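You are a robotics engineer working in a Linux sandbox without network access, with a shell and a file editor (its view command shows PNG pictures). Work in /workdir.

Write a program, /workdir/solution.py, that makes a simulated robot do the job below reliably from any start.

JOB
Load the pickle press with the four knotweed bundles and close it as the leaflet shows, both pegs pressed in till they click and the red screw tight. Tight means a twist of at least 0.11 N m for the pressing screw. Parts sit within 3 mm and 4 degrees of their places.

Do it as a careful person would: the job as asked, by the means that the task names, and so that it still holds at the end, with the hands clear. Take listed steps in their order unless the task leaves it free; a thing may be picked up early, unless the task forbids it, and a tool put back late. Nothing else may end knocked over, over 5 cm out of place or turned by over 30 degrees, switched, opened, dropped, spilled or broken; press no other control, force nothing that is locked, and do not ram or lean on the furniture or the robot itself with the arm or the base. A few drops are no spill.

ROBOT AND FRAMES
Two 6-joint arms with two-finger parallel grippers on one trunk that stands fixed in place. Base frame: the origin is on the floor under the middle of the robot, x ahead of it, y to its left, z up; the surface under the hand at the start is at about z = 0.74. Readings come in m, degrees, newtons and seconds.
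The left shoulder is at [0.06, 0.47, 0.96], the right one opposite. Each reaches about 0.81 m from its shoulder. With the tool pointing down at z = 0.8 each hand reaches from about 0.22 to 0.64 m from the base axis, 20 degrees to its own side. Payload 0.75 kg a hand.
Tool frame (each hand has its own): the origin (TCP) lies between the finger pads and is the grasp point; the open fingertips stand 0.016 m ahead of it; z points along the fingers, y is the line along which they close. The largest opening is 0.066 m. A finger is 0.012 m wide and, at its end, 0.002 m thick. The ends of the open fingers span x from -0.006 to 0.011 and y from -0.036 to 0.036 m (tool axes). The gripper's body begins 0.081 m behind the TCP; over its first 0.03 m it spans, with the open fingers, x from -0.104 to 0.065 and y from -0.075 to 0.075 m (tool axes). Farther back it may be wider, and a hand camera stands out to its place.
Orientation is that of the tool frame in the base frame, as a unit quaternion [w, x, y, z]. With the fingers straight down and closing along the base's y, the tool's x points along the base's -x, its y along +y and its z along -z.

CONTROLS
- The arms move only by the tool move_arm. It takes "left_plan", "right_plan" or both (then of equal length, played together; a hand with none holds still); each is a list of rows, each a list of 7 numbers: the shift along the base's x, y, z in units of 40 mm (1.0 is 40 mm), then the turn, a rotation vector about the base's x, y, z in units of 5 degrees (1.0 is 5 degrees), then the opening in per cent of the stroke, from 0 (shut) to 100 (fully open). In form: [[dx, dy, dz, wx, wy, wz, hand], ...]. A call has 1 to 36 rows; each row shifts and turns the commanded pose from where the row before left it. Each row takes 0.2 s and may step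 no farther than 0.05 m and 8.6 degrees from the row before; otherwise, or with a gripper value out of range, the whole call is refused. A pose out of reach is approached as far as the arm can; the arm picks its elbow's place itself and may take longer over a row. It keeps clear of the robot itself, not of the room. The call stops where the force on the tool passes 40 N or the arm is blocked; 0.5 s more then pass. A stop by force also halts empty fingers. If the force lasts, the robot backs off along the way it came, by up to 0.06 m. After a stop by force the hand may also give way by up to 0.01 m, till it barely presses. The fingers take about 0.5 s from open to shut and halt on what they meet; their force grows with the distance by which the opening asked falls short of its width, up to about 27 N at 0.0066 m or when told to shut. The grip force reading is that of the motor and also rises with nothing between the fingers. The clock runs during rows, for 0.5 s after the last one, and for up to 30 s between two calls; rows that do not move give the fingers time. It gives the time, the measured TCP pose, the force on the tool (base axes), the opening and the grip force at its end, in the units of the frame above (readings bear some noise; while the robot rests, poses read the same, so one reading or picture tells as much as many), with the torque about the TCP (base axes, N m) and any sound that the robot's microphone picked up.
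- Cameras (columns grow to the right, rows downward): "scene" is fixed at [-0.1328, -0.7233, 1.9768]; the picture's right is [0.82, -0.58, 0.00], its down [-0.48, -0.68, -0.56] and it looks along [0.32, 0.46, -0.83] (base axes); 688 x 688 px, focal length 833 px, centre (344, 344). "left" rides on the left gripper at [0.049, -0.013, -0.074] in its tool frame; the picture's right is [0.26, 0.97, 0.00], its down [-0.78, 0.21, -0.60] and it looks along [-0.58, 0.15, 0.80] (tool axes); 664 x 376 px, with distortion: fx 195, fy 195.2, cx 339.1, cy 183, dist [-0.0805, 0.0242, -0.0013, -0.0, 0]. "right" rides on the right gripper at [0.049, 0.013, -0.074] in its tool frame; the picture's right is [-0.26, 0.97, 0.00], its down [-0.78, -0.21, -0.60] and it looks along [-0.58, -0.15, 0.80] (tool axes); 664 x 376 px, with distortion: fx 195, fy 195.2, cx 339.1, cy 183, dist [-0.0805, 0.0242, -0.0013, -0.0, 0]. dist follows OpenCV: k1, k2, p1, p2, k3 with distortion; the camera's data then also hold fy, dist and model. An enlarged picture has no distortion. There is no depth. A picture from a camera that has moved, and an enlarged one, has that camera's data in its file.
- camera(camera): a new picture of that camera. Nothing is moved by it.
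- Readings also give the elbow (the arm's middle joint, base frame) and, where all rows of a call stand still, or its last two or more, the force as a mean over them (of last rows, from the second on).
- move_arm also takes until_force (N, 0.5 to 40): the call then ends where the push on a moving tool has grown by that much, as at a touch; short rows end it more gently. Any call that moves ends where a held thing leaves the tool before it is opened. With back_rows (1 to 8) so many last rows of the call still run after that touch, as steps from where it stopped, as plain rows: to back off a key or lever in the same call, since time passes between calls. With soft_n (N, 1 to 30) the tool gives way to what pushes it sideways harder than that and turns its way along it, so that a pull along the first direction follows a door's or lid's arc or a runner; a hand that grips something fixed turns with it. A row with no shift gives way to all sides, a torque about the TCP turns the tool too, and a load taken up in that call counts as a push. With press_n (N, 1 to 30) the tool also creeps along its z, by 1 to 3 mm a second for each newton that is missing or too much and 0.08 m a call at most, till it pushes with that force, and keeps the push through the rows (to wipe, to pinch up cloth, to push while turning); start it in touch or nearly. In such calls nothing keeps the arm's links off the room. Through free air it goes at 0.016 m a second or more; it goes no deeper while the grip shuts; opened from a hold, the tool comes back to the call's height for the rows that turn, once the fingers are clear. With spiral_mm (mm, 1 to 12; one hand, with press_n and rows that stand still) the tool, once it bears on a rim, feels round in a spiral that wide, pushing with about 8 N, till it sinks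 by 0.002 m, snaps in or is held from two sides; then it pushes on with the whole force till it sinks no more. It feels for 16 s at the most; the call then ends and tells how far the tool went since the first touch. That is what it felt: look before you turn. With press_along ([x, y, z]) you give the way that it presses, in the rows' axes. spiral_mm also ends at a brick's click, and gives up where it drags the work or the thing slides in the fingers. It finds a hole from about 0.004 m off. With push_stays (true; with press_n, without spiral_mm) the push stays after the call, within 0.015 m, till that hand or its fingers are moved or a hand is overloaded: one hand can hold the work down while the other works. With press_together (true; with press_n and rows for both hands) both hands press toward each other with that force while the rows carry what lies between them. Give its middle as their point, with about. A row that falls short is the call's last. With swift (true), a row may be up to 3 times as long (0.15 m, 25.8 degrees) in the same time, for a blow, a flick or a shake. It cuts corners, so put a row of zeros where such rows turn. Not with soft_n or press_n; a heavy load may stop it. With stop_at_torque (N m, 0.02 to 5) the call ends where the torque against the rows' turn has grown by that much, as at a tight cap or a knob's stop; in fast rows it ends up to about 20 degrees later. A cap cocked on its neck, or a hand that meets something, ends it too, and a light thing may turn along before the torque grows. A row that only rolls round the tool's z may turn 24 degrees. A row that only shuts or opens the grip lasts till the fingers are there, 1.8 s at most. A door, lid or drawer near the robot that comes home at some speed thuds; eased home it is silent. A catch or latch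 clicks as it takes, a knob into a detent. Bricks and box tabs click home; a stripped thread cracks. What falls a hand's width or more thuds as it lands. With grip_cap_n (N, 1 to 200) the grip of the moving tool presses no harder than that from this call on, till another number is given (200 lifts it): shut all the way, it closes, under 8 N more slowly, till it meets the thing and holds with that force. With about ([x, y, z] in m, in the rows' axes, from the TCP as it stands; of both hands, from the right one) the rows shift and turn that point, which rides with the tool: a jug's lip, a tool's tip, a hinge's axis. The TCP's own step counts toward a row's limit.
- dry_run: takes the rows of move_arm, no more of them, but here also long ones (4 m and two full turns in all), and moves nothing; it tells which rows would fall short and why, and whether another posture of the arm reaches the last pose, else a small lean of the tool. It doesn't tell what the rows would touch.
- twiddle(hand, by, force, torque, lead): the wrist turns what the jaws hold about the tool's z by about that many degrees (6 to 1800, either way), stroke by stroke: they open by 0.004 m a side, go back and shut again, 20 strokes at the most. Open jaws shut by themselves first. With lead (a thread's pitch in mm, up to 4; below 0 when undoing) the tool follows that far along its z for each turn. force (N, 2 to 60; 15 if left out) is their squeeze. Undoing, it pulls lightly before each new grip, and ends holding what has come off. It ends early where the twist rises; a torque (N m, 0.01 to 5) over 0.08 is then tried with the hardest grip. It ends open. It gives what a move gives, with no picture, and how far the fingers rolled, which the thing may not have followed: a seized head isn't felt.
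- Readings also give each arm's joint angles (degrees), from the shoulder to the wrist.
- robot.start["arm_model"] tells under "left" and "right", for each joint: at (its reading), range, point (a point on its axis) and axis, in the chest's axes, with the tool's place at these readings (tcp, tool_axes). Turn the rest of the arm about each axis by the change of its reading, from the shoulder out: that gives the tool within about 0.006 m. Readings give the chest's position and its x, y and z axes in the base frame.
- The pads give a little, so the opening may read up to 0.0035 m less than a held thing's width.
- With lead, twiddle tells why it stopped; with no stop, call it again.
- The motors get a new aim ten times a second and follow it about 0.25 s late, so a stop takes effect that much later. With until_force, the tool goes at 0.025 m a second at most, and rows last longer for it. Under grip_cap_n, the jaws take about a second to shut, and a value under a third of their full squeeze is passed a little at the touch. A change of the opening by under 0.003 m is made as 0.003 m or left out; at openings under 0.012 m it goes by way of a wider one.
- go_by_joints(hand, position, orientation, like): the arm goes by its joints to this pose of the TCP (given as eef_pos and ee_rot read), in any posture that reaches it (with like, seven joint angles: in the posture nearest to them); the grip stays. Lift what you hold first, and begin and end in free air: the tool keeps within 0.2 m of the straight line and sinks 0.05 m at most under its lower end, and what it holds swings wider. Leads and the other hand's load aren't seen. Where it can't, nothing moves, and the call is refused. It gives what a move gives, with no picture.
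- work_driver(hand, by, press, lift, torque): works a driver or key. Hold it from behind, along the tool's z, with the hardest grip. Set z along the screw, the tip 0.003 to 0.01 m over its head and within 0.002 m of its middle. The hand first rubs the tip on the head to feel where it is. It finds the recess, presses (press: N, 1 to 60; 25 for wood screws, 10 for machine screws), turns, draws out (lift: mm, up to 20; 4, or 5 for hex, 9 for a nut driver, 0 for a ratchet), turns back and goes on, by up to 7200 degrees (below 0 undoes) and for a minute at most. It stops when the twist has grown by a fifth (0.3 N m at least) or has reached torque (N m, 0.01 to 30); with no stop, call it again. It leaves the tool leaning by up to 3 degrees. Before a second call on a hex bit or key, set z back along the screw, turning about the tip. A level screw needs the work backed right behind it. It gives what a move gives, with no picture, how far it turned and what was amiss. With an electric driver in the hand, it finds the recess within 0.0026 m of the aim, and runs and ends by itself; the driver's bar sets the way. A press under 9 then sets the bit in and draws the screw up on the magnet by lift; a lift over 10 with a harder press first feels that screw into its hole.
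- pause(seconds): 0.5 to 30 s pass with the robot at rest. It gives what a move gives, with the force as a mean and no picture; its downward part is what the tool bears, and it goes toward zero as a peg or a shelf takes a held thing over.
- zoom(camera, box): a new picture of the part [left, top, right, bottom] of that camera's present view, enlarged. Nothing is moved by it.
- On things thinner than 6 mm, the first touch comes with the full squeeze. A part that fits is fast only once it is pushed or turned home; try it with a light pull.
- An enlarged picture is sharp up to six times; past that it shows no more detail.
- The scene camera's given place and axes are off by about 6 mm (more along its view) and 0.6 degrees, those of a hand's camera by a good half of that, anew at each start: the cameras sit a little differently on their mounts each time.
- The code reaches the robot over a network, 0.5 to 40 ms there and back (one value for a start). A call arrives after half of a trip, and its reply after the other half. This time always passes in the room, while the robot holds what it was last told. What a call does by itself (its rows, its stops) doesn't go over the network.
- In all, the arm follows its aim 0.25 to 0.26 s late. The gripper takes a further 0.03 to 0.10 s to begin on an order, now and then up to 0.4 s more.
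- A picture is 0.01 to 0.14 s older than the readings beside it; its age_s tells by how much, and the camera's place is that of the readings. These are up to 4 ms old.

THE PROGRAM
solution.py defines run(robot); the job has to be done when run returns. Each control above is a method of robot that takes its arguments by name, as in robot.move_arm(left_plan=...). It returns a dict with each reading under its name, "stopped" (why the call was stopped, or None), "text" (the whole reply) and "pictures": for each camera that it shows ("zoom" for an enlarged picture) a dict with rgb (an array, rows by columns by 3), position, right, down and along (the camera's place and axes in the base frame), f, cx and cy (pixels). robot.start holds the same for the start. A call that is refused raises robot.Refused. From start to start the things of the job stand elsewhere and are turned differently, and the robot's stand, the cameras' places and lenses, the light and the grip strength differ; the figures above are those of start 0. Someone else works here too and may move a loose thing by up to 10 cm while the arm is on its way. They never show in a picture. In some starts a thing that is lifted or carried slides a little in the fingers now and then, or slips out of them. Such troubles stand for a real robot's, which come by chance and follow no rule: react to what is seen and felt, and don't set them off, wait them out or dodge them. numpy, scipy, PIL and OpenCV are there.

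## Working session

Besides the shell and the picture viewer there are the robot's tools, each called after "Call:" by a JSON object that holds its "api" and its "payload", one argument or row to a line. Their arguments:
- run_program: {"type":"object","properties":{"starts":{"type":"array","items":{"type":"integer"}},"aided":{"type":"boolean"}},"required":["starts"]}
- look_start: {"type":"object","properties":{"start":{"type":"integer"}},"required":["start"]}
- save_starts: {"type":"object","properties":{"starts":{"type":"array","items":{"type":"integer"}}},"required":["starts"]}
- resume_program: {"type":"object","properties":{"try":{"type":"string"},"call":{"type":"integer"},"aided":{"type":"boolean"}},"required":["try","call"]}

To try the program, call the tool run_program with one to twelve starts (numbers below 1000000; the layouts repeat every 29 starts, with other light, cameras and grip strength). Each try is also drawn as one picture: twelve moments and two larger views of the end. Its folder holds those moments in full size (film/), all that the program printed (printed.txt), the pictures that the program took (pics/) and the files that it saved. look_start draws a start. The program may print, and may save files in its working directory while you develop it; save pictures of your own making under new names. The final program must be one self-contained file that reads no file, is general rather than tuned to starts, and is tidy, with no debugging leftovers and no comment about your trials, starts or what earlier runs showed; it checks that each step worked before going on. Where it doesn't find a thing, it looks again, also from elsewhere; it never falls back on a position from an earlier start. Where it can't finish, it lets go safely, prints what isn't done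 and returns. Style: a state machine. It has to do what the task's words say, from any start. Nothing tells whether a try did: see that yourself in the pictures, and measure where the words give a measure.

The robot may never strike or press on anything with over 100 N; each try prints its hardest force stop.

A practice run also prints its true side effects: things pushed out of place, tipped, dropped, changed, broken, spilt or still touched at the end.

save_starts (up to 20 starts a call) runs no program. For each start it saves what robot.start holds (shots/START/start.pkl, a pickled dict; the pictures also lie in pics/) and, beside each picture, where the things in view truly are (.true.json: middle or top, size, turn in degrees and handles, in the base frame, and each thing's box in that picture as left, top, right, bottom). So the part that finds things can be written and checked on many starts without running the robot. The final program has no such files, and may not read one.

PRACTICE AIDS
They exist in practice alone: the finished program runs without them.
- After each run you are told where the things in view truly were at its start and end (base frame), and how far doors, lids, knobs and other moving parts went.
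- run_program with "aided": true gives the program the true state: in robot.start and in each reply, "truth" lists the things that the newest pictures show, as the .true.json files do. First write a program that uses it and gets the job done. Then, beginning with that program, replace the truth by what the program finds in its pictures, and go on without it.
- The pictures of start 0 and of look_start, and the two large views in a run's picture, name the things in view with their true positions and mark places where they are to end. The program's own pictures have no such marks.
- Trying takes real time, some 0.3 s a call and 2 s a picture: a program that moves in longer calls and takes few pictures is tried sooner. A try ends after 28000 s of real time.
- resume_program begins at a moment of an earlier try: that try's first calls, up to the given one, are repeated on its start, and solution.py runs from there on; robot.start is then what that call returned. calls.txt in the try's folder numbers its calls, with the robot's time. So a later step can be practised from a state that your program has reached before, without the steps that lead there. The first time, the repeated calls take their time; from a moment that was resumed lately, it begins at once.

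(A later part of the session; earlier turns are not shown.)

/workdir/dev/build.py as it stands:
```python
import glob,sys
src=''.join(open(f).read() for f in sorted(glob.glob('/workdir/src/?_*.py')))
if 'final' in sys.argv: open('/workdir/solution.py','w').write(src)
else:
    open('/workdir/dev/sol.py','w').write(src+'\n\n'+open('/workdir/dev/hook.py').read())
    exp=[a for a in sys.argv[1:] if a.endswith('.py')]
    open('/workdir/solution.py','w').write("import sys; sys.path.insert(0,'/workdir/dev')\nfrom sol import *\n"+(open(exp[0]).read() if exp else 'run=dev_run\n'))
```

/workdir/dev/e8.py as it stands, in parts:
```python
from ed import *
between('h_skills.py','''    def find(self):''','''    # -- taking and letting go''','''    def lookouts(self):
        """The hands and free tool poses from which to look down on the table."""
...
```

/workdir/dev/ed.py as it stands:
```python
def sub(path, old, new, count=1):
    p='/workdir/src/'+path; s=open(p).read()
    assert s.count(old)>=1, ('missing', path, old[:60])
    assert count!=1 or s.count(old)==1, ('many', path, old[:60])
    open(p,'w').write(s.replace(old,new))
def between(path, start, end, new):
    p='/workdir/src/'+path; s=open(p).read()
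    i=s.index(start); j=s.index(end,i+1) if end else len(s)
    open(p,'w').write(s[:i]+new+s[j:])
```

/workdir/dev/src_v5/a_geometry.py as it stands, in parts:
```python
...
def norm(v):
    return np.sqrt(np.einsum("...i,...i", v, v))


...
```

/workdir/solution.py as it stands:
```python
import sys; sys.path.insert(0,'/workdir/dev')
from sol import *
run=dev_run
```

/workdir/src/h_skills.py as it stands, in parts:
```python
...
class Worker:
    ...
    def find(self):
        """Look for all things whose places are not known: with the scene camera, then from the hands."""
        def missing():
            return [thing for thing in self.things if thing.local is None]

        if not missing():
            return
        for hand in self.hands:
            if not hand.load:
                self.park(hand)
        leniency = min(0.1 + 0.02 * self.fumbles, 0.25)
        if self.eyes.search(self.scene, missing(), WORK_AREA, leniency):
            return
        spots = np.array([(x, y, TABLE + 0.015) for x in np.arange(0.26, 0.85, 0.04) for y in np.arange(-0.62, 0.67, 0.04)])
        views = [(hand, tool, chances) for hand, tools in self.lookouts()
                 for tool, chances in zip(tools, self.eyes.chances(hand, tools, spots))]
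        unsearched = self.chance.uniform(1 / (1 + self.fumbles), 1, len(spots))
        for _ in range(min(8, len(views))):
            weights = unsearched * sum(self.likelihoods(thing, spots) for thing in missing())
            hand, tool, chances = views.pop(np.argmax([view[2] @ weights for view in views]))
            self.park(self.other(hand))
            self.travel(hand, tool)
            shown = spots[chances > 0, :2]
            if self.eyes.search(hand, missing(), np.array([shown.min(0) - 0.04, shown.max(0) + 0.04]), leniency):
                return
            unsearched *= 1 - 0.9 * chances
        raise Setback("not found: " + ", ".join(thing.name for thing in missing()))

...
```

```bash
cd /workdir; cat src/c_vision.py; cat src/d_arm.py
```

```text
# ---------------------------------------------------------------- pictures

def camera_pose(picture):
    axes = np.column_stack([picture["right"], picture["down"], picture["along"]])
    left, _, right = np.linalg.svd(axes)
    return pose(left @ right, picture["position"])


def cross2(a, b):
    return a[..., 0] * b[..., 1] - a[..., 1] * b[..., 0]


class View:
    """A picture without distortion, and the pose of its camera."""

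    NEAR = 0.008

    def __init__(self, rgb, focal, centre, camera):
        self.rgb, self.focal, self.centre, self.camera = rgb, focal, np.asarray(centre, float), camera
        self.size = np.array(rgb.shape[1::-1])
        self.log = np.log(cv2.GaussianBlur(rgb.astype(np.float32), (0, 0), 0.8) + 12)
        self.hidden = np.zeros(rgb.shape[:2], np.uint8)
        self.blockers = []

    @classmethod
    def of(cls, picture, camera):
        return cls(picture["rgb"], picture["f"], (picture["cx"] - 0.5, picture["cy"] - 0.5), camera)

    def coarser(self, focal):
        """This view scaled down so that its focal length is at most the given one."""
        if focal >= self.focal:
            return self
        scale = focal / self.focal
        rgb = cv2.resize(self.rgb, None, fx=scale, fy=scale, interpolation=cv2.INTER_AREA)
        return View(rgb, focal, (self.centre + 0.5) * scale - 0.5, self.camera)

    def pixels(self, seen):
        """Pixels of points given in the camera's frame."""
        return seen[..., :2] / np.maximum(seen[..., 2:], 1e-4) * self.focal + self.centre

    def project(self, points):
        return self.pixels(apply(inverse(self.camera), points))

    def inside(self, pixels, border=0):
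        return ((pixels >= border) & (pixels <= self.size - 1 - border)).all(-1)

    def hull(self, seen):
        """Corners of the outline of a convex piece, in the camera's frame."""
        front, behind = seen[seen[:, 2] >= self.NEAR], seen[seen[:, 2] < self.NEAR]
        if len(front) == 0:
            return None
        if len(behind):
            share = (front[:, None, 2:] - self.NEAR) / (front[:, None, 2:] - behind[None, :, 2:])
            seen = np.vstack([front, (front[:, None] + share * (behind[None] - front[:, None])).reshape(-1, 3)])
        return seen[cv2.convexHull(self.pixels(seen).astype(np.float32), returnPoints=False)[:, 0]]

    def cover(self, solids, at):
        """The mask of what these pieces cover."""
        mask = np.zeros_like(self.hidden)
        for piece in solids:
            corners = self.hull(apply(inverse(self.camera) @ at, piece))
            if corners is not None:
                fixed = np.round(np.clip(self.pixels(corners), -1e5, 1e5) * 8).astype(np.int32)
                cv2.fillConvexPoly(mask, fixed, 1, shift=3)
        return mask

    def hide(self, solids, at):
        self.hidden |= cv2.dilate(self.cover(solids, at), np.ones((5, 5), np.uint8))

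    def blocked(self, points):
        """Which points lie behind one of the blockers, given as (pose, boxes)."""
        hit = np.zeros(len(points), bool)
        for at, boxes in self.blockers:
            eye = apply(inverse(at), self.camera[:3, 3])
            rays = (apply(inverse(at), points) - eye)[:, None, None] + 1e-9
            shares = (boxes - eye) / rays
            enter, leave = shares.min(2).max(2), shares.max(2).min(2)
            hit |= ((enter < leave) & (leave > 0) & (enter < 1 - 2 * MM / norm(rays[:, 0]))).any(1)
        return hit

    def _walk(self, corners, spacing, stride):
        """Points along a hull, no closer than spacing (pixels) and stride (m), with their outward normals."""
        ends = np.roll(corners, -1, 0)
        steps = self.pixels(ends) - self.pixels(corners)
        counts = np.minimum(norm(steps) / spacing, norm(ends - corners) / stride) + 1e-9
        starts = np.r_[0, np.cumsum(counts)]
        at = np.arange(0.5, starts[-1])
        i = np.searchsorted(starts, at, "right") - 1
        share = (at - starts[i]) / counts[i]
        return corners[i] + share[:, None] * (ends[i] - corners[i]), unit(steps[i, ::-1] * [1, -1])

    def outline(self, shape, at, spacing=4.0, whole=False):
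        """Visible points of a thing's outline (camera frame), their normals, and which are on holes or marks."""
        relative = inverse(self.camera) @ at
        hulls = [h for h in (self.hull(apply(relative, piece)) for piece in shape.solids) if h is not None]
        stride = 0.7 * spacing * norm(relative[:3, 3]) / self.focal
        parts = [np.zeros((0, 6))]
        for corners in hulls:
            seen, normals = self._walk(corners, spacing, stride)
            outside = self.pixels(seen) + 1.5 * normals
            keep = np.ones(len(seen), bool)
            for other in hulls:
                if other is not corners:
                    polygon = self.pixels(other)
                    keep &= (cross2(np.roll(polygon, -1, 0) - polygon, outside[:, None] - polygon) < 0).any(1)
            parts.append(np.column_stack([seen, normals, np.zeros(len(seen))])[keep])
        for hole in shape.holes:
            seen = apply(relative, hole)
            if relative[:3, 2] @ unit(seen.mean(0)) < -0.3 and seen[:, 2].min() > self.NEAR:
                seen, normals = self._walk(self.hull(seen), spacing / 2, stride / 2)
                parts.append(np.column_stack([seen, -normals, np.ones(len(seen))]))
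        seen, ways, facing = np.moveaxis(shape.marks @ relative[:3, :3].T, 1, 0)
        seen = seen + relative[:3, 3]
        normals = unit(self.pixels(seen + MM * ways) - self.pixels(seen))[:, ::-1] * [-1, 1]
        turned_to = ((facing * unit(seen)).sum(1) < -0.3) & (seen[:, 2] > self.NEAR)
        rows = np.vstack(parts + [np.column_stack([seen, normals, np.ones(len(seen))])[turned_to]])
        if not whole and len(rows):
            rows = rows[self.inside(self.pixels(rows[:, :3]), 4)]
            x, y = np.round(self.pixels(rows[:, :3])).astype(int).T
            rows = rows[self.hidden[y, x] == 0]
            rows = rows[~self.blocked(apply(self.camera, rows[:, :3]))]
        return rows[:, :3], rows[:, 3:5], rows[:, 5] > 0

    def edges(self, shape, seen, normals, inner, reach):
        """Offset along each normal of the likeliest step down in a shape's tones, and that step's strength."""
        steps = np.arange(-int(reach) - 3, int(reach) + 4, dtype=np.float32)
        line = self.pixels(seen)[:, None] + steps[None, :, None] * normals[:, None]
        sideways = np.column_stack([-normals[:, 1], normals[:, 0]])[:, None]
        profile = 0
        for side in (-1, 1, 0):
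            grid = (line + side * sideways).astype(np.float32)
            profile = profile + cv2.remap(self.log, grid, None, cv2.INTER_LINEAR, borderMode=cv2.BORDER_REPLICATE) / 3
        change = profile[:, :-2] - profile[:, 2:]
        fall = np.where(inner[:, None], change @ shape.ink, (change @ shape.tones.T).max(-1))
        before, here, after, steps = fall[:, :-2], fall[:, 1:-1], fall[:, 2:], steps[2:-2]
        peak = (here >= before) & (here > after)
        peak &= cv2.remap(self.hidden, grid, None, cv2.INTER_NEAREST)[:, 2:-2] == 0
        merit = peak * np.sqrt(np.clip(here, 0, 0.3)) * np.exp(-0.5 * (steps / (0.8 * reach + 1)) ** 2)
        best = (np.arange(len(seen)), merit.argmax(1))
        bend = np.minimum(before - 2 * here + after, -1e-9)[best]
        offsets = steps[best[1]] + np.clip(0.5 * (before - after)[best] / bend, -0.5, 0.5)
        return offsets, np.where(merit[best] > 0, here[best], 0)

    def gradients(self, seen, normals, pivot):
        """How far each outline point moves along its normal for a twist of the thing about pivot."""
        depth = seen[:, 2:]
        push = self.focal / depth * np.column_stack([normals, -(normals * seen[:, :2]).sum(1) / depth[:, 0]])
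        push = push @ self.camera[:3, :3].T
        return np.column_stack([push, np.cross(apply(self.camera, seen) - pivot, push)])


class Fit:
    """A thing's outline laid on the edges in a view, starting from a guess near its expected pose.

    twist: from the expected pose to the one found; covariance: of that twist
    match: share of the visible outline that lies on edges; shown: share of the outline that is visible
    marked: the match of its holes and marks alone
    """

    REACHES = (12, 8, 5, 3, 2, 2)
    FAINT = 0.03
    INDEPENDENT_POINTS = 40

    def __init__(self, view, shape, expected, prior, guess=None):
        self.view, self.twist = view, np.zeros(6) if guess is None else twist_to(expected, guess)
        self.covariance, self.surprise = prior, 0.0
        self.match = self.marked = self.shown = 0.0
        self.pose = nudged(expected, self.twist)
        stiffness = np.linalg.inv(prior)
        for reach in self.REACHES:
            seen, normals, inner = view.outline(shape, self.pose)
            if len(seen) < 8:
                return
            slopes = view.gradients(seen, normals, self.pose[:3, 3])
            offsets, strengths = view.edges(shape, seen, normals, inner, reach)
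            trust = np.clip(strengths / 0.12, 0, 1) * (strengths > self.FAINT)
            trust *= min(0.5, self.INDEPENDENT_POINTS / len(offsets))
            step = np.zeros(6)
            for scale in reach / np.array([1, 2, 3, 4, 4]):
                weights = trust / (1 + ((offsets - slopes @ step) / max(scale, 1.0)) ** 2) ** 2
                information = slopes.T @ (slopes * weights[:, None]) + stiffness
                step = np.linalg.solve(information, slopes.T @ (weights * offsets) - stiffness @ self.twist)
            self.pose = nudged(self.pose, step)
            self.twist = twist_to(expected, self.pose)
        self.covariance = np.linalg.inv(information)
        hits = (strengths > self.FAINT) & (abs(offsets - slopes @ step) < 1.5)
        self.match, self.marked = hits.mean(), hits[inner].sum() / max(inner.sum(), 8)
        self.shown = len(offsets) / max(len(view.outline(shape, self.pose, whole=True)[0]), 1)
        self.surprise = np.sqrt(self.twist @ stiffness @ self.twist)

    def merit(self):
        return self.match - 0.01 * self.surprise - 0.8 * max(0.25 - self.shown, 0)

    @classmethod
    def best(cls, view, shape, expected, prior, guesses=(None,)):
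        return max((cls(view, guise, expected, prior, guess) for guise in shape.guises for guess in guesses),
                   key=cls.merit)


class Sweep:
    """Scores a shape's outline against a view's edges at every place of a lattice on a plane."""

    DIRECTIONS = 24
    UNSEEN = 0.2

    def __init__(self, view, shape, step, distance):
        self.view, self.shape, self.step = view, shape, step
        self.scale = min(1.0, 1.5 * distance / (step * view.focal))
        size = np.maximum(np.round(view.size * self.scale).astype(int), 8)
        self.scale = size / view.size
        colours = cv2.GaussianBlur(cv2.resize(view.log, size, interpolation=cv2.INTER_AREA), (0, 0), 0.8)
        slopes = []
        for tone in np.float32(shape.glance):
            dx, dy = cv2.Sobel(colours @ tone, -1, 1, 0) / 4, cv2.Sobel(colours @ tone, -1, 0, 1) / 4
            slopes.append((dx, dy) / (np.hypot(dx, dy) + 0.04))
        hidden = cv2.resize(view.hidden * 255, size, interpolation=cv2.INTER_AREA) > 0
        self.answers = []
        for angle in np.arange(self.DIRECTIONS) * 2 * np.pi / self.DIRECTIONS:
            cos, sin = np.float32([np.cos(angle), np.sin(angle)])
            answer = np.max([np.maximum(-cos * dx - sin * dy, 0) for dx, dy in slopes], axis=0) ** 3
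            answer[hidden] = self.UNSEEN
            self.answers.append(answer)

    def scores(self, at, axes, cells, points):
        """Mean answer for the pose shifted by -cells..cells steps along each of two axes."""
        view, size = self.view, 2 * cells + 1
        extent = np.ptp(view.project(apply(at, self.shape.points)), axis=0).sum()
        seen, normals, inner = view.outline(self.shape, at, np.clip(extent / points, 1, 50), whole=True)
        seen, normals = seen[~inner], normals[~inner]
        total = np.zeros((size, size), np.float32)
        if len(seen) == 0:
            return total
        pick = np.linspace(0, len(seen) - 1, min(points, len(seen))).astype(int)
        centre = (view.centre + 0.5) * self.scale - 0.5
        lens = np.array([[view.focal * self.scale[0], 0, centre[0]],
                         [0, view.focal * self.scale[1], centre[1]], [0, 0, 1]])
        strides = lens @ view.camera[:3, :3].T @ np.transpose(axes) * self.step
        corners = seen[pick] @ lens.T - cells * strides.sum(1)
        kinds = np.round(np.arctan2(normals[pick, 1], normals[pick, 0]) / (2 * np.pi) * self.DIRECTIONS).astype(int)
        for corner, kind in zip(corners, kinds % self.DIRECTIONS):
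            total += cv2.warpPerspective(self.answers[kind], np.column_stack([strides, corner]), (size, size),
                                         flags=cv2.INTER_LINEAR | cv2.WARP_INVERSE_MAP, borderValue=self.UNSEEN)
        return total / len(pick)

    def peaks(self, poses, axes, span, count=1, points=48, clutter=0.0):
        """The best (score, pose) at separate places within span of any of the poses.

        So much of the mean score round about as clutter tells is taken off.
        """
        cells = int(np.ceil(span / self.step))
        scores = np.array([self.scores(at, axes, cells, points) for at in poses])
        best, found = scores.max(0), []
        if clutter:
            best -= clutter * cv2.GaussianBlur(best, (0, 0), 0.7 * self.shape.radius / self.step)
        for _ in range(count):
            row, column = np.unravel_index(best.argmax(), best.shape)
            offset = (np.array([column, row]) - cells) * self.step @ np.array(axes)
            found.append((best[row, column], moved(poses[scores[:, row, column].argmax()], offset)))
            cv2.circle(best, (int(column), int(row)), int(np.ceil(0.015 / self.step)), 0, -1)
        return found


# ---------------------------------------------------------------- arms

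class Setback(Exception):
    """A step did not go as planned."""


class Slide(Setback):
    """A held thing has moved in the fingers, so that its way has to be planned anew."""


class Arm:
    """One arm. Postures are (waist, upper arm's rise, elbow bend, forearm roll, wrist pitch, wrist roll) in degrees.

    All poses here are in terms of the arm's readings. Its joints are soft and stick, so each is aimed past its
    goal by what it sags and by the band of its friction, on the side towards which it moves.
    """

    UPPER_ARM, FOREARM, HAND = 0.3059, 0.300, 0.1997
    OPEN = 0.066
    LOWEST = np.array([-170, 14, 22, -165, 14, -170])
    HIGHEST = np.array([170, 170, 158, 165, 120, 170])
    BANDS = np.array([0.15, 0.65, 0.35, 0.15, 0.2, 0.2])
    LEAST_TRAVEL = np.array([0.35, 0.5, 0.5, 0.5, 0.5, 0.5])
    STIFFNESS = np.radians([103, 270, 225, 43, 115, 10])  # N m for each degree that a joint trails its aim
    WEIGHTS = np.array([6.5, 2.5, 2.5])  # N, as if borne at the elbow, the wrist and the TCP

    def __init__(self, robot, side):
        self.robot, self.side = robot, side
        self.shoulder = np.add(robot.start["chest position"], robot.start["arm_model"][side]["point"][1])
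        self.trim, self.heard = np.zeros(6), ""
        self.note(robot.start)
        self.opening, self.trouble = self.width, None
        self.resync()

    def postures(self, poses):
        """Postures for tool poses; not a number where a pose is out of reach."""
        across, along = poses[..., :3, 0], poses[..., :3, 2]
        wrist = poses[..., :3, 3] - self.HAND * along - self.shoulder
        reach, upper, fore = norm(wrist), self.UPPER_ARM, self.FOREARM
        with np.errstate(invalid="ignore"):
            rise = np.arcsin(wrist[..., 2] / reach)
            up = rise + np.arccos((reach ** 2 + upper ** 2 - fore ** 2) / (2 * reach * upper))
            down = rise - np.arccos((reach ** 2 + fore ** 2 - upper ** 2) / (2 * reach * fore))
        waist = np.arctan2(wrist[..., 1], wrist[..., 0])
        ahead, left, above = self._forearm_axes(waist, down)
        roll = np.arctan2((along * left).sum(-1), -(along * above).sum(-1))
        pitch = np.arccos(np.clip((along * ahead).sum(-1), -1, 1))
        hinge = np.cos(roll)[..., None] * left + np.sin(roll)[..., None] * above
        twist = np.arctan2((across * hinge).sum(-1), -(across * np.cross(along, hinge)).sum(-1))
        return np.degrees(np.stack([waist, up, up - down, roll, pitch, twist], -1))

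    @staticmethod
    def _forearm_axes(waist, rise):
        ahead = np.stack([np.cos(rise) * np.cos(waist), np.cos(rise) * np.sin(waist), np.sin(rise)], -1)
        left = np.stack([-np.sin(waist), np.cos(waist), 0 * waist], -1)
        return ahead, left, np.cross(ahead, left)

    def joints(self, postures):
        """Places of the elbow and the wrist."""
        waist, up, bend = np.moveaxis(np.radians(postures)[..., :3], -1, 0)
        elbow = self.shoulder + self.UPPER_ARM * self._forearm_axes(waist, up)[0]
        return elbow, elbow + self.FOREARM * self._forearm_axes(waist, up - bend)[0]

    def poses(self, postures):
        waist, up, bend, roll, pitch, twist = np.moveaxis(np.radians(postures), -1, 0)
        ahead, left, above = self._forearm_axes(waist, up - bend)
        roll, pitch, twist = roll[..., None], pitch[..., None], twist[..., None]
        hinge = np.cos(roll) * left + np.sin(roll) * above
        along = np.cos(pitch) * ahead + np.sin(pitch) * np.cross(hinge, ahead)
        across = np.sin(twist) * hinge - np.cos(twist) * np.cross(along, hinge)
        out = np.zeros(np.shape(waist) + (4, 4))
        out[..., :3, :] = np.stack([across, np.cross(along, across), along,
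                                    self.joints(postures)[1] + self.HAND * along], -1)
        out[..., 3, 3] = 1
        return out

    def slack(self, postures):
        """Degrees left to the nearest joint limit; negative where a posture is not to be had."""
        return np.nan_to_num(np.minimum(postures - self.LOWEST, self.HIGHEST - postures).min(-1), nan=-99)

    def note(self, reply):
        w, x, y, z = reply[self.side + "_ee_rot"]
        self.tool = pose(Rotation.from_quat([x, y, z, w]).as_matrix(), reply[self.side + "_eef_pos"])
        self.posture = self.postures(self.tool)
        self.width = reply[self.side + "_width"]
        self.force = np.array(reply[self.side + "_ft_force"])
        self.moment = np.array(reply[self.side + "_moment"])
        self.heard += str(reply.get("heard") or "")
        self.reply = reply

    def _aim_for(self, posture):
        nearby = posture + 0.1 * np.eye(7, 6)
        energy = self.WEIGHTS @ np.array([*self.joints(nearby), self.poses(nearby)[:, :3, 3]])[..., 2]
        sag = (energy[:6] - energy[6]) / np.radians(0.1) / self.STIFFNESS
        return posture + sag + self.trim + self.sides * self.BANDS

    def resync(self):
        """Ask for the pose in which the arm stands, since the robot may have another one in mind."""
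        self.commanded, self.aim, self.goal, self.sides = self.tool, self.posture, self.posture, np.zeros(6)
        aim = self._aim_for(self.goal)
        asked = self.poses(aim)
        with suppress(self.robot.Refused):
            self.note(self.robot.go_by_joints(
                hand=self.side, position=asked[:3, 3].tolist(), like=self.reply[self.side + "_joint angles"],
                orientation=np.roll(Rotation.from_matrix(asked[:3, :3]).as_quat(), 1).tolist()))
            self.commanded, self.aim = asked, aim

    def _row(self, target):
        """The row from the commanded pose to target, in the steps to which the robot rounds."""
        step = twist_to(self.commanded, target)
        metres, degrees = np.round(step[:3], 4), np.round(np.degrees(step[3:]), 1)
        self.commanded = nudged(self.commanded, np.r_[metres, np.radians(degrees)])
        return [*(metres / 0.04).tolist(), *(degrees / 5).tolist(),
                float(np.clip(100 * self.opening / self.OPEN, 0, 100))]

    def _play(self, rows, **guards):
        for first in range(0, len(rows), 36):
            self.note(self.robot.move_arm(**{self.side + "_plan": rows[first:first + 36]}, **guards))
            self.trouble = self.reply["stopped"] or ("out of reach" if "out of reach" in self.reply["text"] else None)
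            if self.trouble or "press_n" in guards:
                self.resync()
            if self.trouble:
                return False
        return True

    def follow(self, path, pace=0.03, **guards):
        """Go through postures, at most pace metres a row. Tells whether it got through unstopped."""
        aims = [self.aim]
        for posture in path:
            self.sides = np.where(abs(posture - self.goal) > 0.03, np.sign(posture - self.goal), self.sides)
            self.goal = np.array(posture)
            aim = self._aim_for(self.goal)
            between = self.poses(np.linspace(aims[-1], aim, 9))
            distance, angle = 8 * np.max([gap(a, b) for a, b in zip(between, between[1:])], axis=0)
            count = int(max(distance / pace, angle / 6, abs(aim - aims[-1]).max() / 8)) + 1
            aims += list(np.linspace(aims[-1], aim, count + 1)[1:])
        self.aim = aims[-1]
        return self._play([self._row(target) for target in self.poses(np.array(aims[1:]))], **guards)

    def straight(self, start, target, step=0.015):
        """Postures along a straight line, slowing down towards its end."""
        distance, angle = gap(start, target)
        count = int(max(distance / step, angle / 4)) + 1
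        shares = np.r_[np.arange(1, count), count - np.array([0.5, 0.2, 0.05, 0, 0])] / count
        path = self.postures(np.array([blend(start, target, share) for share in shares]))
        if self.slack(path).min() < -5:
            raise Setback(f"the {self.side} arm cannot follow the way")
        return list(path)

    def line(self, target, **guards):
        return self.follow(self.straight(self.poses(self.goal), target), **guards)

    def stroke(self, start, target, **guards):
        """Go to start and from there straight to target, with every joint freed from where it stuck."""
        way = self.postures(start) - self.postures(target)
        wind_up = np.where(way < -0.05, -1, 1) * np.maximum(self.LEAST_TRAVEL - abs(way), 0)
        lead_in = self.straight(self.poses(self.goal), start)[:-5] + [self.postures(start) + wind_up] * 2
        return self.follow(lead_in + self.straight(start, target), **guards)

    def settle(self, start, target, within=0.7 * MM, tries=5):
        """Repeat a stroke through free air, trimming its aim till the readings agree with the target."""
        for attempt in range(tries):
            if not self.stroke(start, target):
                return False
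            if norm(self.lag()) > 9 * MM:
                self.trouble = "something is in its way"
                return False
            if norm(self.lag() * [1, 1, 0.5]) < within and gap(self.tool, target)[1] < 1:
                break
            self.trim = np.clip(self.trim + (self.goal - self.posture) * (0.6 if attempt else 0.8), -1.2, 1.2)
        return True

    def push(self, at, forces):
        """Bear on what the tool touches at a pose with some forces (N) in turn."""
        posture = self.postures(at)
        levers = (self.poses(posture + 0.1 * np.eye(6))[:, :3, 3] - at[:3, 3]) / np.radians(0.1)
        return self.follow(np.repeat(posture + forces @ levers.T / self.STIFFNESS, 2, 0))

    def feel(self, way, force, radius):
        """Press along a way, feeling round in a spiral (radius in mm) for a place to sink in."""
        self._play([self._row(self.commanded)] * 2, press_n=force, spiral_mm=radius, press_along=way.tolist())

    def twist(self, axis, degrees, advance, torque):
        """Turn about and advance (m) along an axis, given as a pose, in one go. Tells whether the torque was met."""
        start = inverse(axis) @ self.commanded
        shares = np.linspace(0, 1, int(np.ceil(degrees / 5)) + 1)[1:]
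        self._play([self._row(axis @ moved(spin(UP, share * degrees), share * advance * UP) @ start)
                    for share in shares], stop_at_torque=torque)
        self.resync()
        if self.trouble and "torque" not in self.trouble:
            raise Setback(f"the {self.side} arm was held back: {self.trouble}")
        return bool(self.trouble)

    def lag(self):
        """How far the tool is held back from the pose last asked for."""
        return self.poses(self.goal)[:3, 3] - self.tool[:3, 3]

    def grip(self, opening):
        self.opening = min(opening, self.OPEN)
        self._play([self._row(self.commanded)] * 2)
        return self.width
```

```bash
cd /workdir; head -30 src/a_geometry.py; cat > dev/e9.py <<'EOF'
from ed import *
sub('h_skills.py', """        unsearched = self.chance.uniform(1 / (1 + self.fumbles), 1, len(spots))
""", """        reaches = np.min([norm(spots[:, :2] - hand.arm.shoulder[:2]) for hand in self.hands], axis=0)
        unsearched = self.chance.uniform(1 / (1 + self.fumbles), 1, len(spots)) * np.clip((0.8 - reaches) / 0.15, 0.1, 1)
""")
EOF
cd dev; python3 e9.py; cd ..; python3 dev/build.py final; python3 -c "import solution"; cat dev/hook.py | head -150
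```

```text
from contextlib import suppress
from copy import copy
from enum import Enum
from functools import cached_property, lru_cache

import cv2
import numpy as np
from scipy.spatial.transform import Rotation

MM = 0.001
X, Y, UP = np.eye(3)


# ---------------------------------------------------------------- poses

def norm(v):
    return np.sqrt(np.einsum("...i,...i", v, v))


def unit(v):
    v = np.asarray(v, float)
    return v / np.maximum(norm(v), 1e-12)[..., None]


def turn(vector):
    """Rotation matrix of a rotation vector in radians."""
    return cv2.Rodrigues(np.asarray(vector, float).reshape(3, 1))[0]


def turn_vector(rot):
"""development logging: wraps robot and some methods; exec'd in the solution's namespace"""
import os, time, pickle, builtins
np.set_printoptions(precision=2,suppress=True,linewidth=170)
class Dev:
    truth={}; keys=set(); n=0; calls=0; clock=0; log=None; keep=True; t0=time.time()
def say(*a):
    if Dev.log is None: Dev.log=open('dev.txt','w')
    builtins.print('[%d %.0f]'%(Dev.calls,Dev.clock),*a,file=Dev.log,flush=True)
KIND={'pickle press tub':TUB,'drain grid':GRID,'pressing plate':PLATE,'pickle press lid':LID,'knotweed bundle':BUNDLE,'locking peg':PEG,'pressing screw':SCREW,'knotweed bundle board':BUNDLE_BOARD,'pickle press board':PRESS_BOARD,'pickle press leaflet':LEAFLET}
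def truth_pose(t):
    sh=KIND[t['name']]; R=spin(UP,t['yaw'])
    if t['tilt']>45 and sh is not BUNDLE: R=R@spin(X,t['tilt'])
    T=moved(R,np.array(t['centre']))
    if sh is BUNDLE or (sh is PEG and t['tilt']>45): return T
    if sh is PEG: return T@shift(z=8)
    if sh is SCREW: return T@shift(z=15.5)
    return T@shift(z=-t['size'][2]*500)
def versus(shape,at):
    shape=TUB if shape is LIDDED_TUB else shape
    c=[truth_pose(t) for t in Dev.truth.get(shape,[])]
    if not c: return ''
    T=min(c,key=lambda T:norm(T[:3,3]-at[:3,3])); p=at@shift(z=-8) if shape is PEG and T[2,2]>.99 and at[2,2]<.5 else at
    return 'err %s yaw %.1f'%(((p[:3,3]-T[:3,3])*1000).round(1),(yaw_of(at)-yaw_of(T)+90)%180-90)
class Spy:
    def __init__(s,r): s.r=r; s.start=r.start; s.Refused=r.Refused; s.take(r.start)
    def take(s,r):
        Dev.clock=r.get('clock',Dev.clock); new={}
        for t in r.get('truth') or []:
            if t['name'] in KIND: new.setdefault(KIND[t['name']],[]).append(t)
        for k,v in new.items():
            old=[o for o in Dev.truth.get(k,[]) if all(norm(np.subtract(o['centre'],t['centre']))>.015 for t in v)]
            Dev.truth[k]=(v+old)[:{BUNDLE:4,PEG:2}.get(k,1)]
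        if r.get('stopped'): say('STOP',r['stopped'])
        if 'out of reach' in r.get('text',''): say('REACH',[l for l in r['text'].split('\n') if 'out of reach' in l][0][-150:])
        for k in r:
            if k not in Dev.keys and not any(x in k for x in ('times','allow','mean force','stopped in')): Dev.keys.add(k); Dev.calls and say('KEY',k,str(r[k])[:200])
        for l in r.get('text','').split('\n'):
            if any(x in l.lower() for x in ('sound','click','thud','crack','micro','hear')): say('SOUND',l[:200])
        return r
    def __getattr__(s,n):
        def f(**k):
            r=getattr(s.r,n)(**k); Dev.calls+=1; return s.take(r)
        return f
def snap(view,items,tag):
    im=view.rgb[...,::-1].copy()
    im[(view.hidden>0)&((np.add.outer(np.arange(im.shape[0]),np.arange(im.shape[1]))%12)==0)]=(160,60,0)
    for sh,T,col in items:
        P,n,hole=view.outline(sh,T,4)
        for x,y in np.round(view.pixels(P)).astype(int): im[y:y+2,x:x+1]=col
    os.makedirs('v',exist_ok=True); cv2.imwrite('v/%04d_%s.jpg'%(Dev.calls,tag.replace(' ','_')),im,[1,88])
def wrap_method(cls,name,after):
    old=getattr(cls,name)
    def new(self,*a,**k):
        r=old(self,*a,**k); after(self,r,*a,**k); return r
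    setattr(cls,name,new)
def _m(self,fit,camera,thing,expected,prior,span,swing,*a,**k):
    Dev.lastfit,Dev.lastexp,Dev.lastprior=fit,expected,prior
    if fit is None: return say(' measure',camera.name,thing.name,'not in view')
    say(' measure %s %s span %.0f/%.0f match %.2f mk %.2f shown %.2f surp %.1f'%(camera.name,thing.name,span*1000,swing,fit.match,fit.marked,fit.shown,fit.surprise),(fit.twist*np.r_[[1000]*3,[57.3]*3]).round(1),versus(thing.shape,fit.pose))
    if Dev.keep and not thing.known: snap(fit.view,[(thing.shape,expected,(0,200,255)),(thing.shape,fit.pose,(0,0,255))],camera.name+'_'+thing.name)
wrap_method(Eyes,'measure',_m)
def dump(name,v,shape,**k):
    os.makedirs('o',exist_ok=True)
    pickle.dump(dict(png=cv2.imencode('.png',v.rgb)[1],hidden=np.packbits(v.hidden),focal=v.focal,centre=v.centre,camera=v.camera,blockers=v.blockers,shape=[n for n,x in _SH.items() if x is shape][0],exp=Dev.lastexp,prior=Dev.lastprior,truth=Dev.truth.get(TUB if shape is LIDDED_TUB else shape),**k),open('o/%04d_%s.pkl'%(Dev.calls,name.replace(' ','_')),'wb'))
def _cf(s,r,cam,t,at):
    say('examine',t.name,'%.2f'%r[0],at[:3,3].round(3))
    if Dev.lastfit is not None and Dev.lastfit.match>.5: dump('c_%s_%s'%(cam.name,t.name),Dev.lastfit.view,t.shape,found=Dev.lastfit.pose,result=r[0])
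wrap_method(Eyes,'examine',_cf)
wrap_method(Eyes,'adopt',lambda s,r,c,t,*a: say('FOUND',c.name,t.name,t.pose[:3,3].round(3),versus(t.shape,t.pose)))
wrap_method(Eyes,'candidates',lambda s,r,*a: say('cands',np.array([x[0] for x in r[:8]]),'t %.0f'%(time.time()-Dev.t0)))
wrap_method(Hand,'calibrate',lambda s,r: say('calib',s.name,r,s.mount[:3,3]*1000))
_SH={n:v for n,v in list(globals().items()) if isinstance(v,Shape)}
def checkpoint(obj,tag):
    class P(pickle.Pickler):
        def persistent_id(s,o):
            if isinstance(o,Spy): return 'robot'
            if isinstance(o,Shape): return [n for n,v in _SH.items() if v is o][0]
    with open('ck_%s_%d.pkl'%(tag,Dev.calls),'wb') as f: P(f).dump((obj,Dev.calls,Dev.truth))
def restore(robot,path):
    class U(pickle.Unpickler):
        def persistent_load(s,p): return robot if p=='robot' else _SH[p]
    obj,Dev.calls,Dev.truth=U(open(path,'rb')).load(); return obj
def rel(tub,t):
    T=inverse(tub.pose)@t.pose
    return '%s yaw %.1f tilt %.1f'%((T[:3,3]*1000).round(1),(yaw_of(T)+90)%180-90,angle_between(T[:3,2],UP))
def _tw(a,b): return (twist_to(a,b)*np.r_[[1000]*3,[57.3]*3]).round(1)
wrap_method(Arm,'grip',lambda s,r,o: say('grip',s.side,'%.1f -> %.1f'%(o*1000,r*1000),s.reply[s.side+'_grasp_force']))
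wrap_method(Worker,'line',lambda s,r,h,t: say('line',h.name,h.pose[:3,3].round(4)*1000,'lag',(h.arm.lag()*1000).round(1),'F',h.arm.force,'w %.1f'%(h.arm.width*1000)))
wrap_method(Worker,'settle',lambda s,r,h,*a,**k: say('settle',h.name,'lag',(h.arm.lag()*1000).round(1),'trim',h.arm.trim.round(1)))
wrap_method(Worker,'travel',lambda s,r,h,t: say('travel',h.name,t[:3,3].round(3),'q',h.arm.posture.round(),'bias',_tw(np.eye(4),h.local)))
wrap_method(Worker,'take',lambda s,r,p,t,*a: say('TOOK',t.name,p.hand.name,'yaw lean roll',p.grasp.yaw,p.grasp.lean,p.grasp.roll,'cost %.1f'%p.cost))
wrap_method(Worker,'see_load',lambda s,r,c,h: say('inhand',c.name,r,_tw(inverse(h.grasp.tool),h.load.local)))
def photo(w,name,at,r=.12,tag='photo'):
    cam=w.scene if name=='scene' else [h for h in w.hands if h.name==name][0]
    b=cam.box_around(at+block(1000*r,1000*r,500*r))
    if b is not None: snap(cam.view(b),[],tag)
def all_things():
    return [Thing(n,s) for n,s in [('leaflet',LEAFLET),('bboard',BUNDLE_BOARD),('pboard',PRESS_BOARD),('tub',TUB),('lid',LID),('grid',GRID),('plate',PLATE),('screw',SCREW)]+[('bundle%d'%i,BUNDLE) for i in range(4)]+[('peg%d'%i,PEG) for i in range(2)]]

_absorb=Map.absorb
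def _ab(s,fit,*a): Dev.absorbed=fit; _absorb(s,fit,*a)
Map.absorb=_ab
def _pp(self,r,h,t,p):
    f=Dev.absorbed
    if not r: return say(' pinpoint',h.name,'failed')
    say(' pinpoint %s match %.2f surp %.1f'%(h.name,f.match,f.surprise),(f.twist*np.r_[[1000]*3,[57.3]*3]).round(1))
    if Dev.keep: snap(f.view,[(t.shape,f.pose,(0,0,255))],h.name+'_pin')
wrap_method(Eyes,'pinpoint',_pp)

def _obs(self,r,cam,t,**k):
    if Dev.lastfit is None: return
    f=Dev.absorbed if r else Dev.lastfit
    if f is not Dev.lastfit: say('  refit %s match %.2f surp %.1f'%(t.name,f.match,f.surprise),(f.twist*np.r_[[1000]*3,[57.3]*3]).round(1),versus(t.shape,f.pose))
    if not r: say('  UNSEEN',cam.name,t.name)
    if Dev.keep: snap(f.view,[(t.shape,Dev.lastexp,(0,200,255)),(t.shape,f.pose,(0,0,255))],cam.name+'_'+t.name+('' if r else '_BAD'))
    if not r or f is not Dev.lastfit or f.match<t.shape.fair-.05:
        dump(cam.name+'_'+t.name,f.view,t.shape,tool=t.carrier.pose if isinstance(t.carrier,Hand) else None)
wrap_method(Eyes,'observe',_obs)
def true_rel(job,t):
    """truth of the nearest such thing in the true tub's frame"""
    if not Dev.truth.get(TUB) or not Dev.truth.get(t.shape): return ''
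    tub=truth_pose(Dev.truth[TUB][0]); tub=tub if tub[:3,0]@job.tub.pose[:3,0]>0 else tub@spin(UP,180)
    me=job.in_tub(t); c=min(Dev.truth[t.shape],key=lambda x:norm((inverse(tub)@truth_pose(x))[:3,3]-me[:3,3])); T=inverse(tub)@truth_pose(c)
    return 'TRUE %s yaw %.0f tilt %s'%((T[:3,3]*1000).round(1),(yaw_of(T)+90)%180-90,c['tilt'])
wrap_method(PressJob,'sight',lambda s,r,h,*a: say('SIGHT',h.load.name,rel(s.tub,h.load),true_rel(s,h.load)))
wrap_method(PressJob,'post_watcher',lambda s,r,h,t: say('WATCHER',r and r.name))
wrap_method(PressJob,'efforts',lambda s,r,sites: say('EFFORTS',r[0].round(1),r.min().round(1),sites[r.argmin()][:2,3].round(3),yaw_of(sites[r.argmin()]).round(),'now',sites[0][:2,3].round(3),yaw_of(sites[0]).round(),len(r)))
wrap_method(PressJob,'stand_in_hole',lambda s,r,t,*a: say('STANDS',r,t.name,rel(s.tub,t),true_rel(s,t)))
wrap_method(PressJob,'push_till_click',lambda s,r,*a: say('CLICK',r))
wrap_method(Arm,'push',lambda s,r,at,f: say('push',f[-1].round(),'F',s.force,'off',((s.tool[:3,3]-at[:3,3])*1000).round(1),'z %.1f'%(s.tool[2,3]*1000)))
wrap_method(Arm,'twist',lambda s,r,*a: say('TWIST',r,s.posture.round(),'M',s.moment,'F',s.force))
wrap_method(Arm,'feel',lambda s,r,*a: say('FEEL',s.trouble))
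wrap_method(Worker,'lower',lambda s,r,*a,**k: say('lowered %.1f'%r))
wrap_method(PressJob,'lay',lambda s,r,h,w,g: say('LAID',(g[:3,3]*1000).round(1),'grasp',(h.grasp.tool[:3,3]*1000).round(1)))
wrap_method(Planner,'direct',lambda s,r,*a: say('direct %.1f'%r.cost))
wrap_method(Planner,'relay',lambda s,r,*a: say('relay %.1f'%r.cost))
wrap_method(PressJob,'sits',lambda s,r,t,*a: say('REVIEW',r,t.name,rel(s.tub,t),true_rel(s,t)))
def all_true(job):
    if not Dev.truth.get(TUB) or not job.tub.known: return ''
    tub=truth_pose(Dev.truth[TUB][0]); tub=tub if tub[:3,0]@job.tub.pose[:3,0]>0 else tub@spin(UP,180); out=[]
    for sh,n in ((GRID,'G'),(BUNDLE,'B'),(PLATE,'P'),(LID,'L'),(PEG,'p'),(SCREW,'S')):
        for c in Dev.truth.get(sh,[]):
            T=inverse(tub)@truth_pose(c); p=T[:3,3]*1000
            if abs(p[0])<110 and abs(p[1])<55: out.append('%s(%.1f %.1f %.0f y%.0f t%s)'%(n,*p,(yaw_of(T)+90)%180-90,c['tilt']))
    return ' '.join(out)
wrap_method(PressJob,'sits',lambda s,r,t,*a: say('ALL',all_true(s)))
import builtins,traceback
def print(*a): say('PRINT',*a); builtins.print('[%d]'%Dev.calls,*a) if Dev.loud or a[0].startswith(('Not done','The press')) else None
Dev.loud=False; Dev.lastfit=None
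def _logged(job,state,f):
```

Call:
{"api": "run_program", "payload": {
  "starts": [3],
  "aided": true
}}

```text
start 3: the program ran to its end; ended at 1172 s after 853 calls; force stops 0; side effects: none; picture: runs/054_start3/film.png
truly, at the start (base frame, m): pickle press tub middle [0.464, 0.107, 0.773], turned 6.0 degrees; drain grid middle [0.47, 0.318, 0.761], turned -94.0 degrees; knotweed bundle middle [0.329, 0.24, 0.754], turned 157.0 degrees; knotweed bundle middle [0.433, 0.493, 0.762], turned -2.0 degrees; knotweed bundle middle [0.487, 0.489, 0.762], turned 1.0 degrees; knotweed bundle middle [0.587, 0.434, 0.759], turned 66.0 degrees; pressing plate middle [0.476, -0.034, 0.758], turned 2.0 degrees; pickle press lid middle [0.479, -0.154, 0.761], turned 2.0 degrees; locking peg middle [0.318, -0.257, 0.75], turned 142.0 degrees; locking peg middle [0.488, -0.246, 0.758], turned -48.0 degrees; pressing screw middle [0.599, -0.35, 0.753], turned 112.0 degrees; pickle press board middle [0.479, -0.138, 0.754], turned -88.0 degrees; knotweed bundle board middle [0.46, 0.428, 0.744], turned -90.0 degrees; pickle press leaflet middle [0.724, 0.159, 0.873], turned -92.0 degrees
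truly, at the end (base frame, m): pickle press tub middle [0.458, 0.097, 0.773], turned 9.0 degrees; drain grid middle [0.458, 0.097, 0.757], turned 8.0 degrees; knotweed bundle middle [0.397, 0.089, 0.762], turned -171.0 degrees; knotweed bundle middle [0.434, 0.093, 0.762], turned 8.0 degrees; knotweed bundle middle [0.481, 0.101, 0.762], turned -172.0 degrees; knotweed bundle middle [0.518, 0.107, 0.762], turned 8.0 degrees; pressing plate middle [0.459, 0.098, 0.786], turned 9.0 degrees; pickle press lid middle [0.459, 0.097, 0.813], turned 9.0 degrees; locking peg middle [0.553, 0.112, 0.811], turned 121.0 degrees; locking peg middle [0.363, 0.082, 0.811], turned -73.0 degrees; pressing screw middle [0.459, 0.097, 0.821], turned 176.0 degrees
Trying to put the plate on the bundles: the plate caught on the tub
The press is loaded and closed, both pegs have clicked and the screw is tight.
```

```bash
cd /workdir; cp solution.py dev/final_safe1.py; python3 dev/build.py; sed -n 150,200p dev/hook.py
```

```text
def _logged(job,state,f):
    def g():
        say('STATE',state.name,'t %.0f cpu %.0f'%(time.time()-Dev.t0,time.process_time()))
        hs=job.handlers; job.handlers=None; checkpoint((job,state),state.name); job.handlers=hs
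        if state is Dev.until: raise SystemExit
        return f()
    return g
Dev.until=None; PressJob.PATIENCE=7
def dev_run(robot,until=None,ck=None):
    robot=Spy(robot); Dev.until=until; first=State.SURVEY
    job=PressJob(robot) if ck is None else None
    if ck: job,first=restore(robot,ck); job.handlers={k:getattr(job,v) for k,v in _HANDLERS.items()}
    job.handlers={k:_logged(job,k,f) for k,f in job.handlers.items()}
    if ck: job.handlers[State.SURVEY]=lambda: first
    try: job.run()
    except SystemExit: pass
    except Exception: say('CRASH',traceback.format_exc()); builtins.print(traceback.format_exc()[-600:])
    say('FINAL',all_true(job))
    say('END t %.0f cpu %.0f'%(time.time()-Dev.t0,time.process_time()))
_HANDLERS=dict(zip(State,'survey place_tub fit_grid fit_bundle fit_plate fit_lid fit_peg fit_screw tighten clear'.split()))
```

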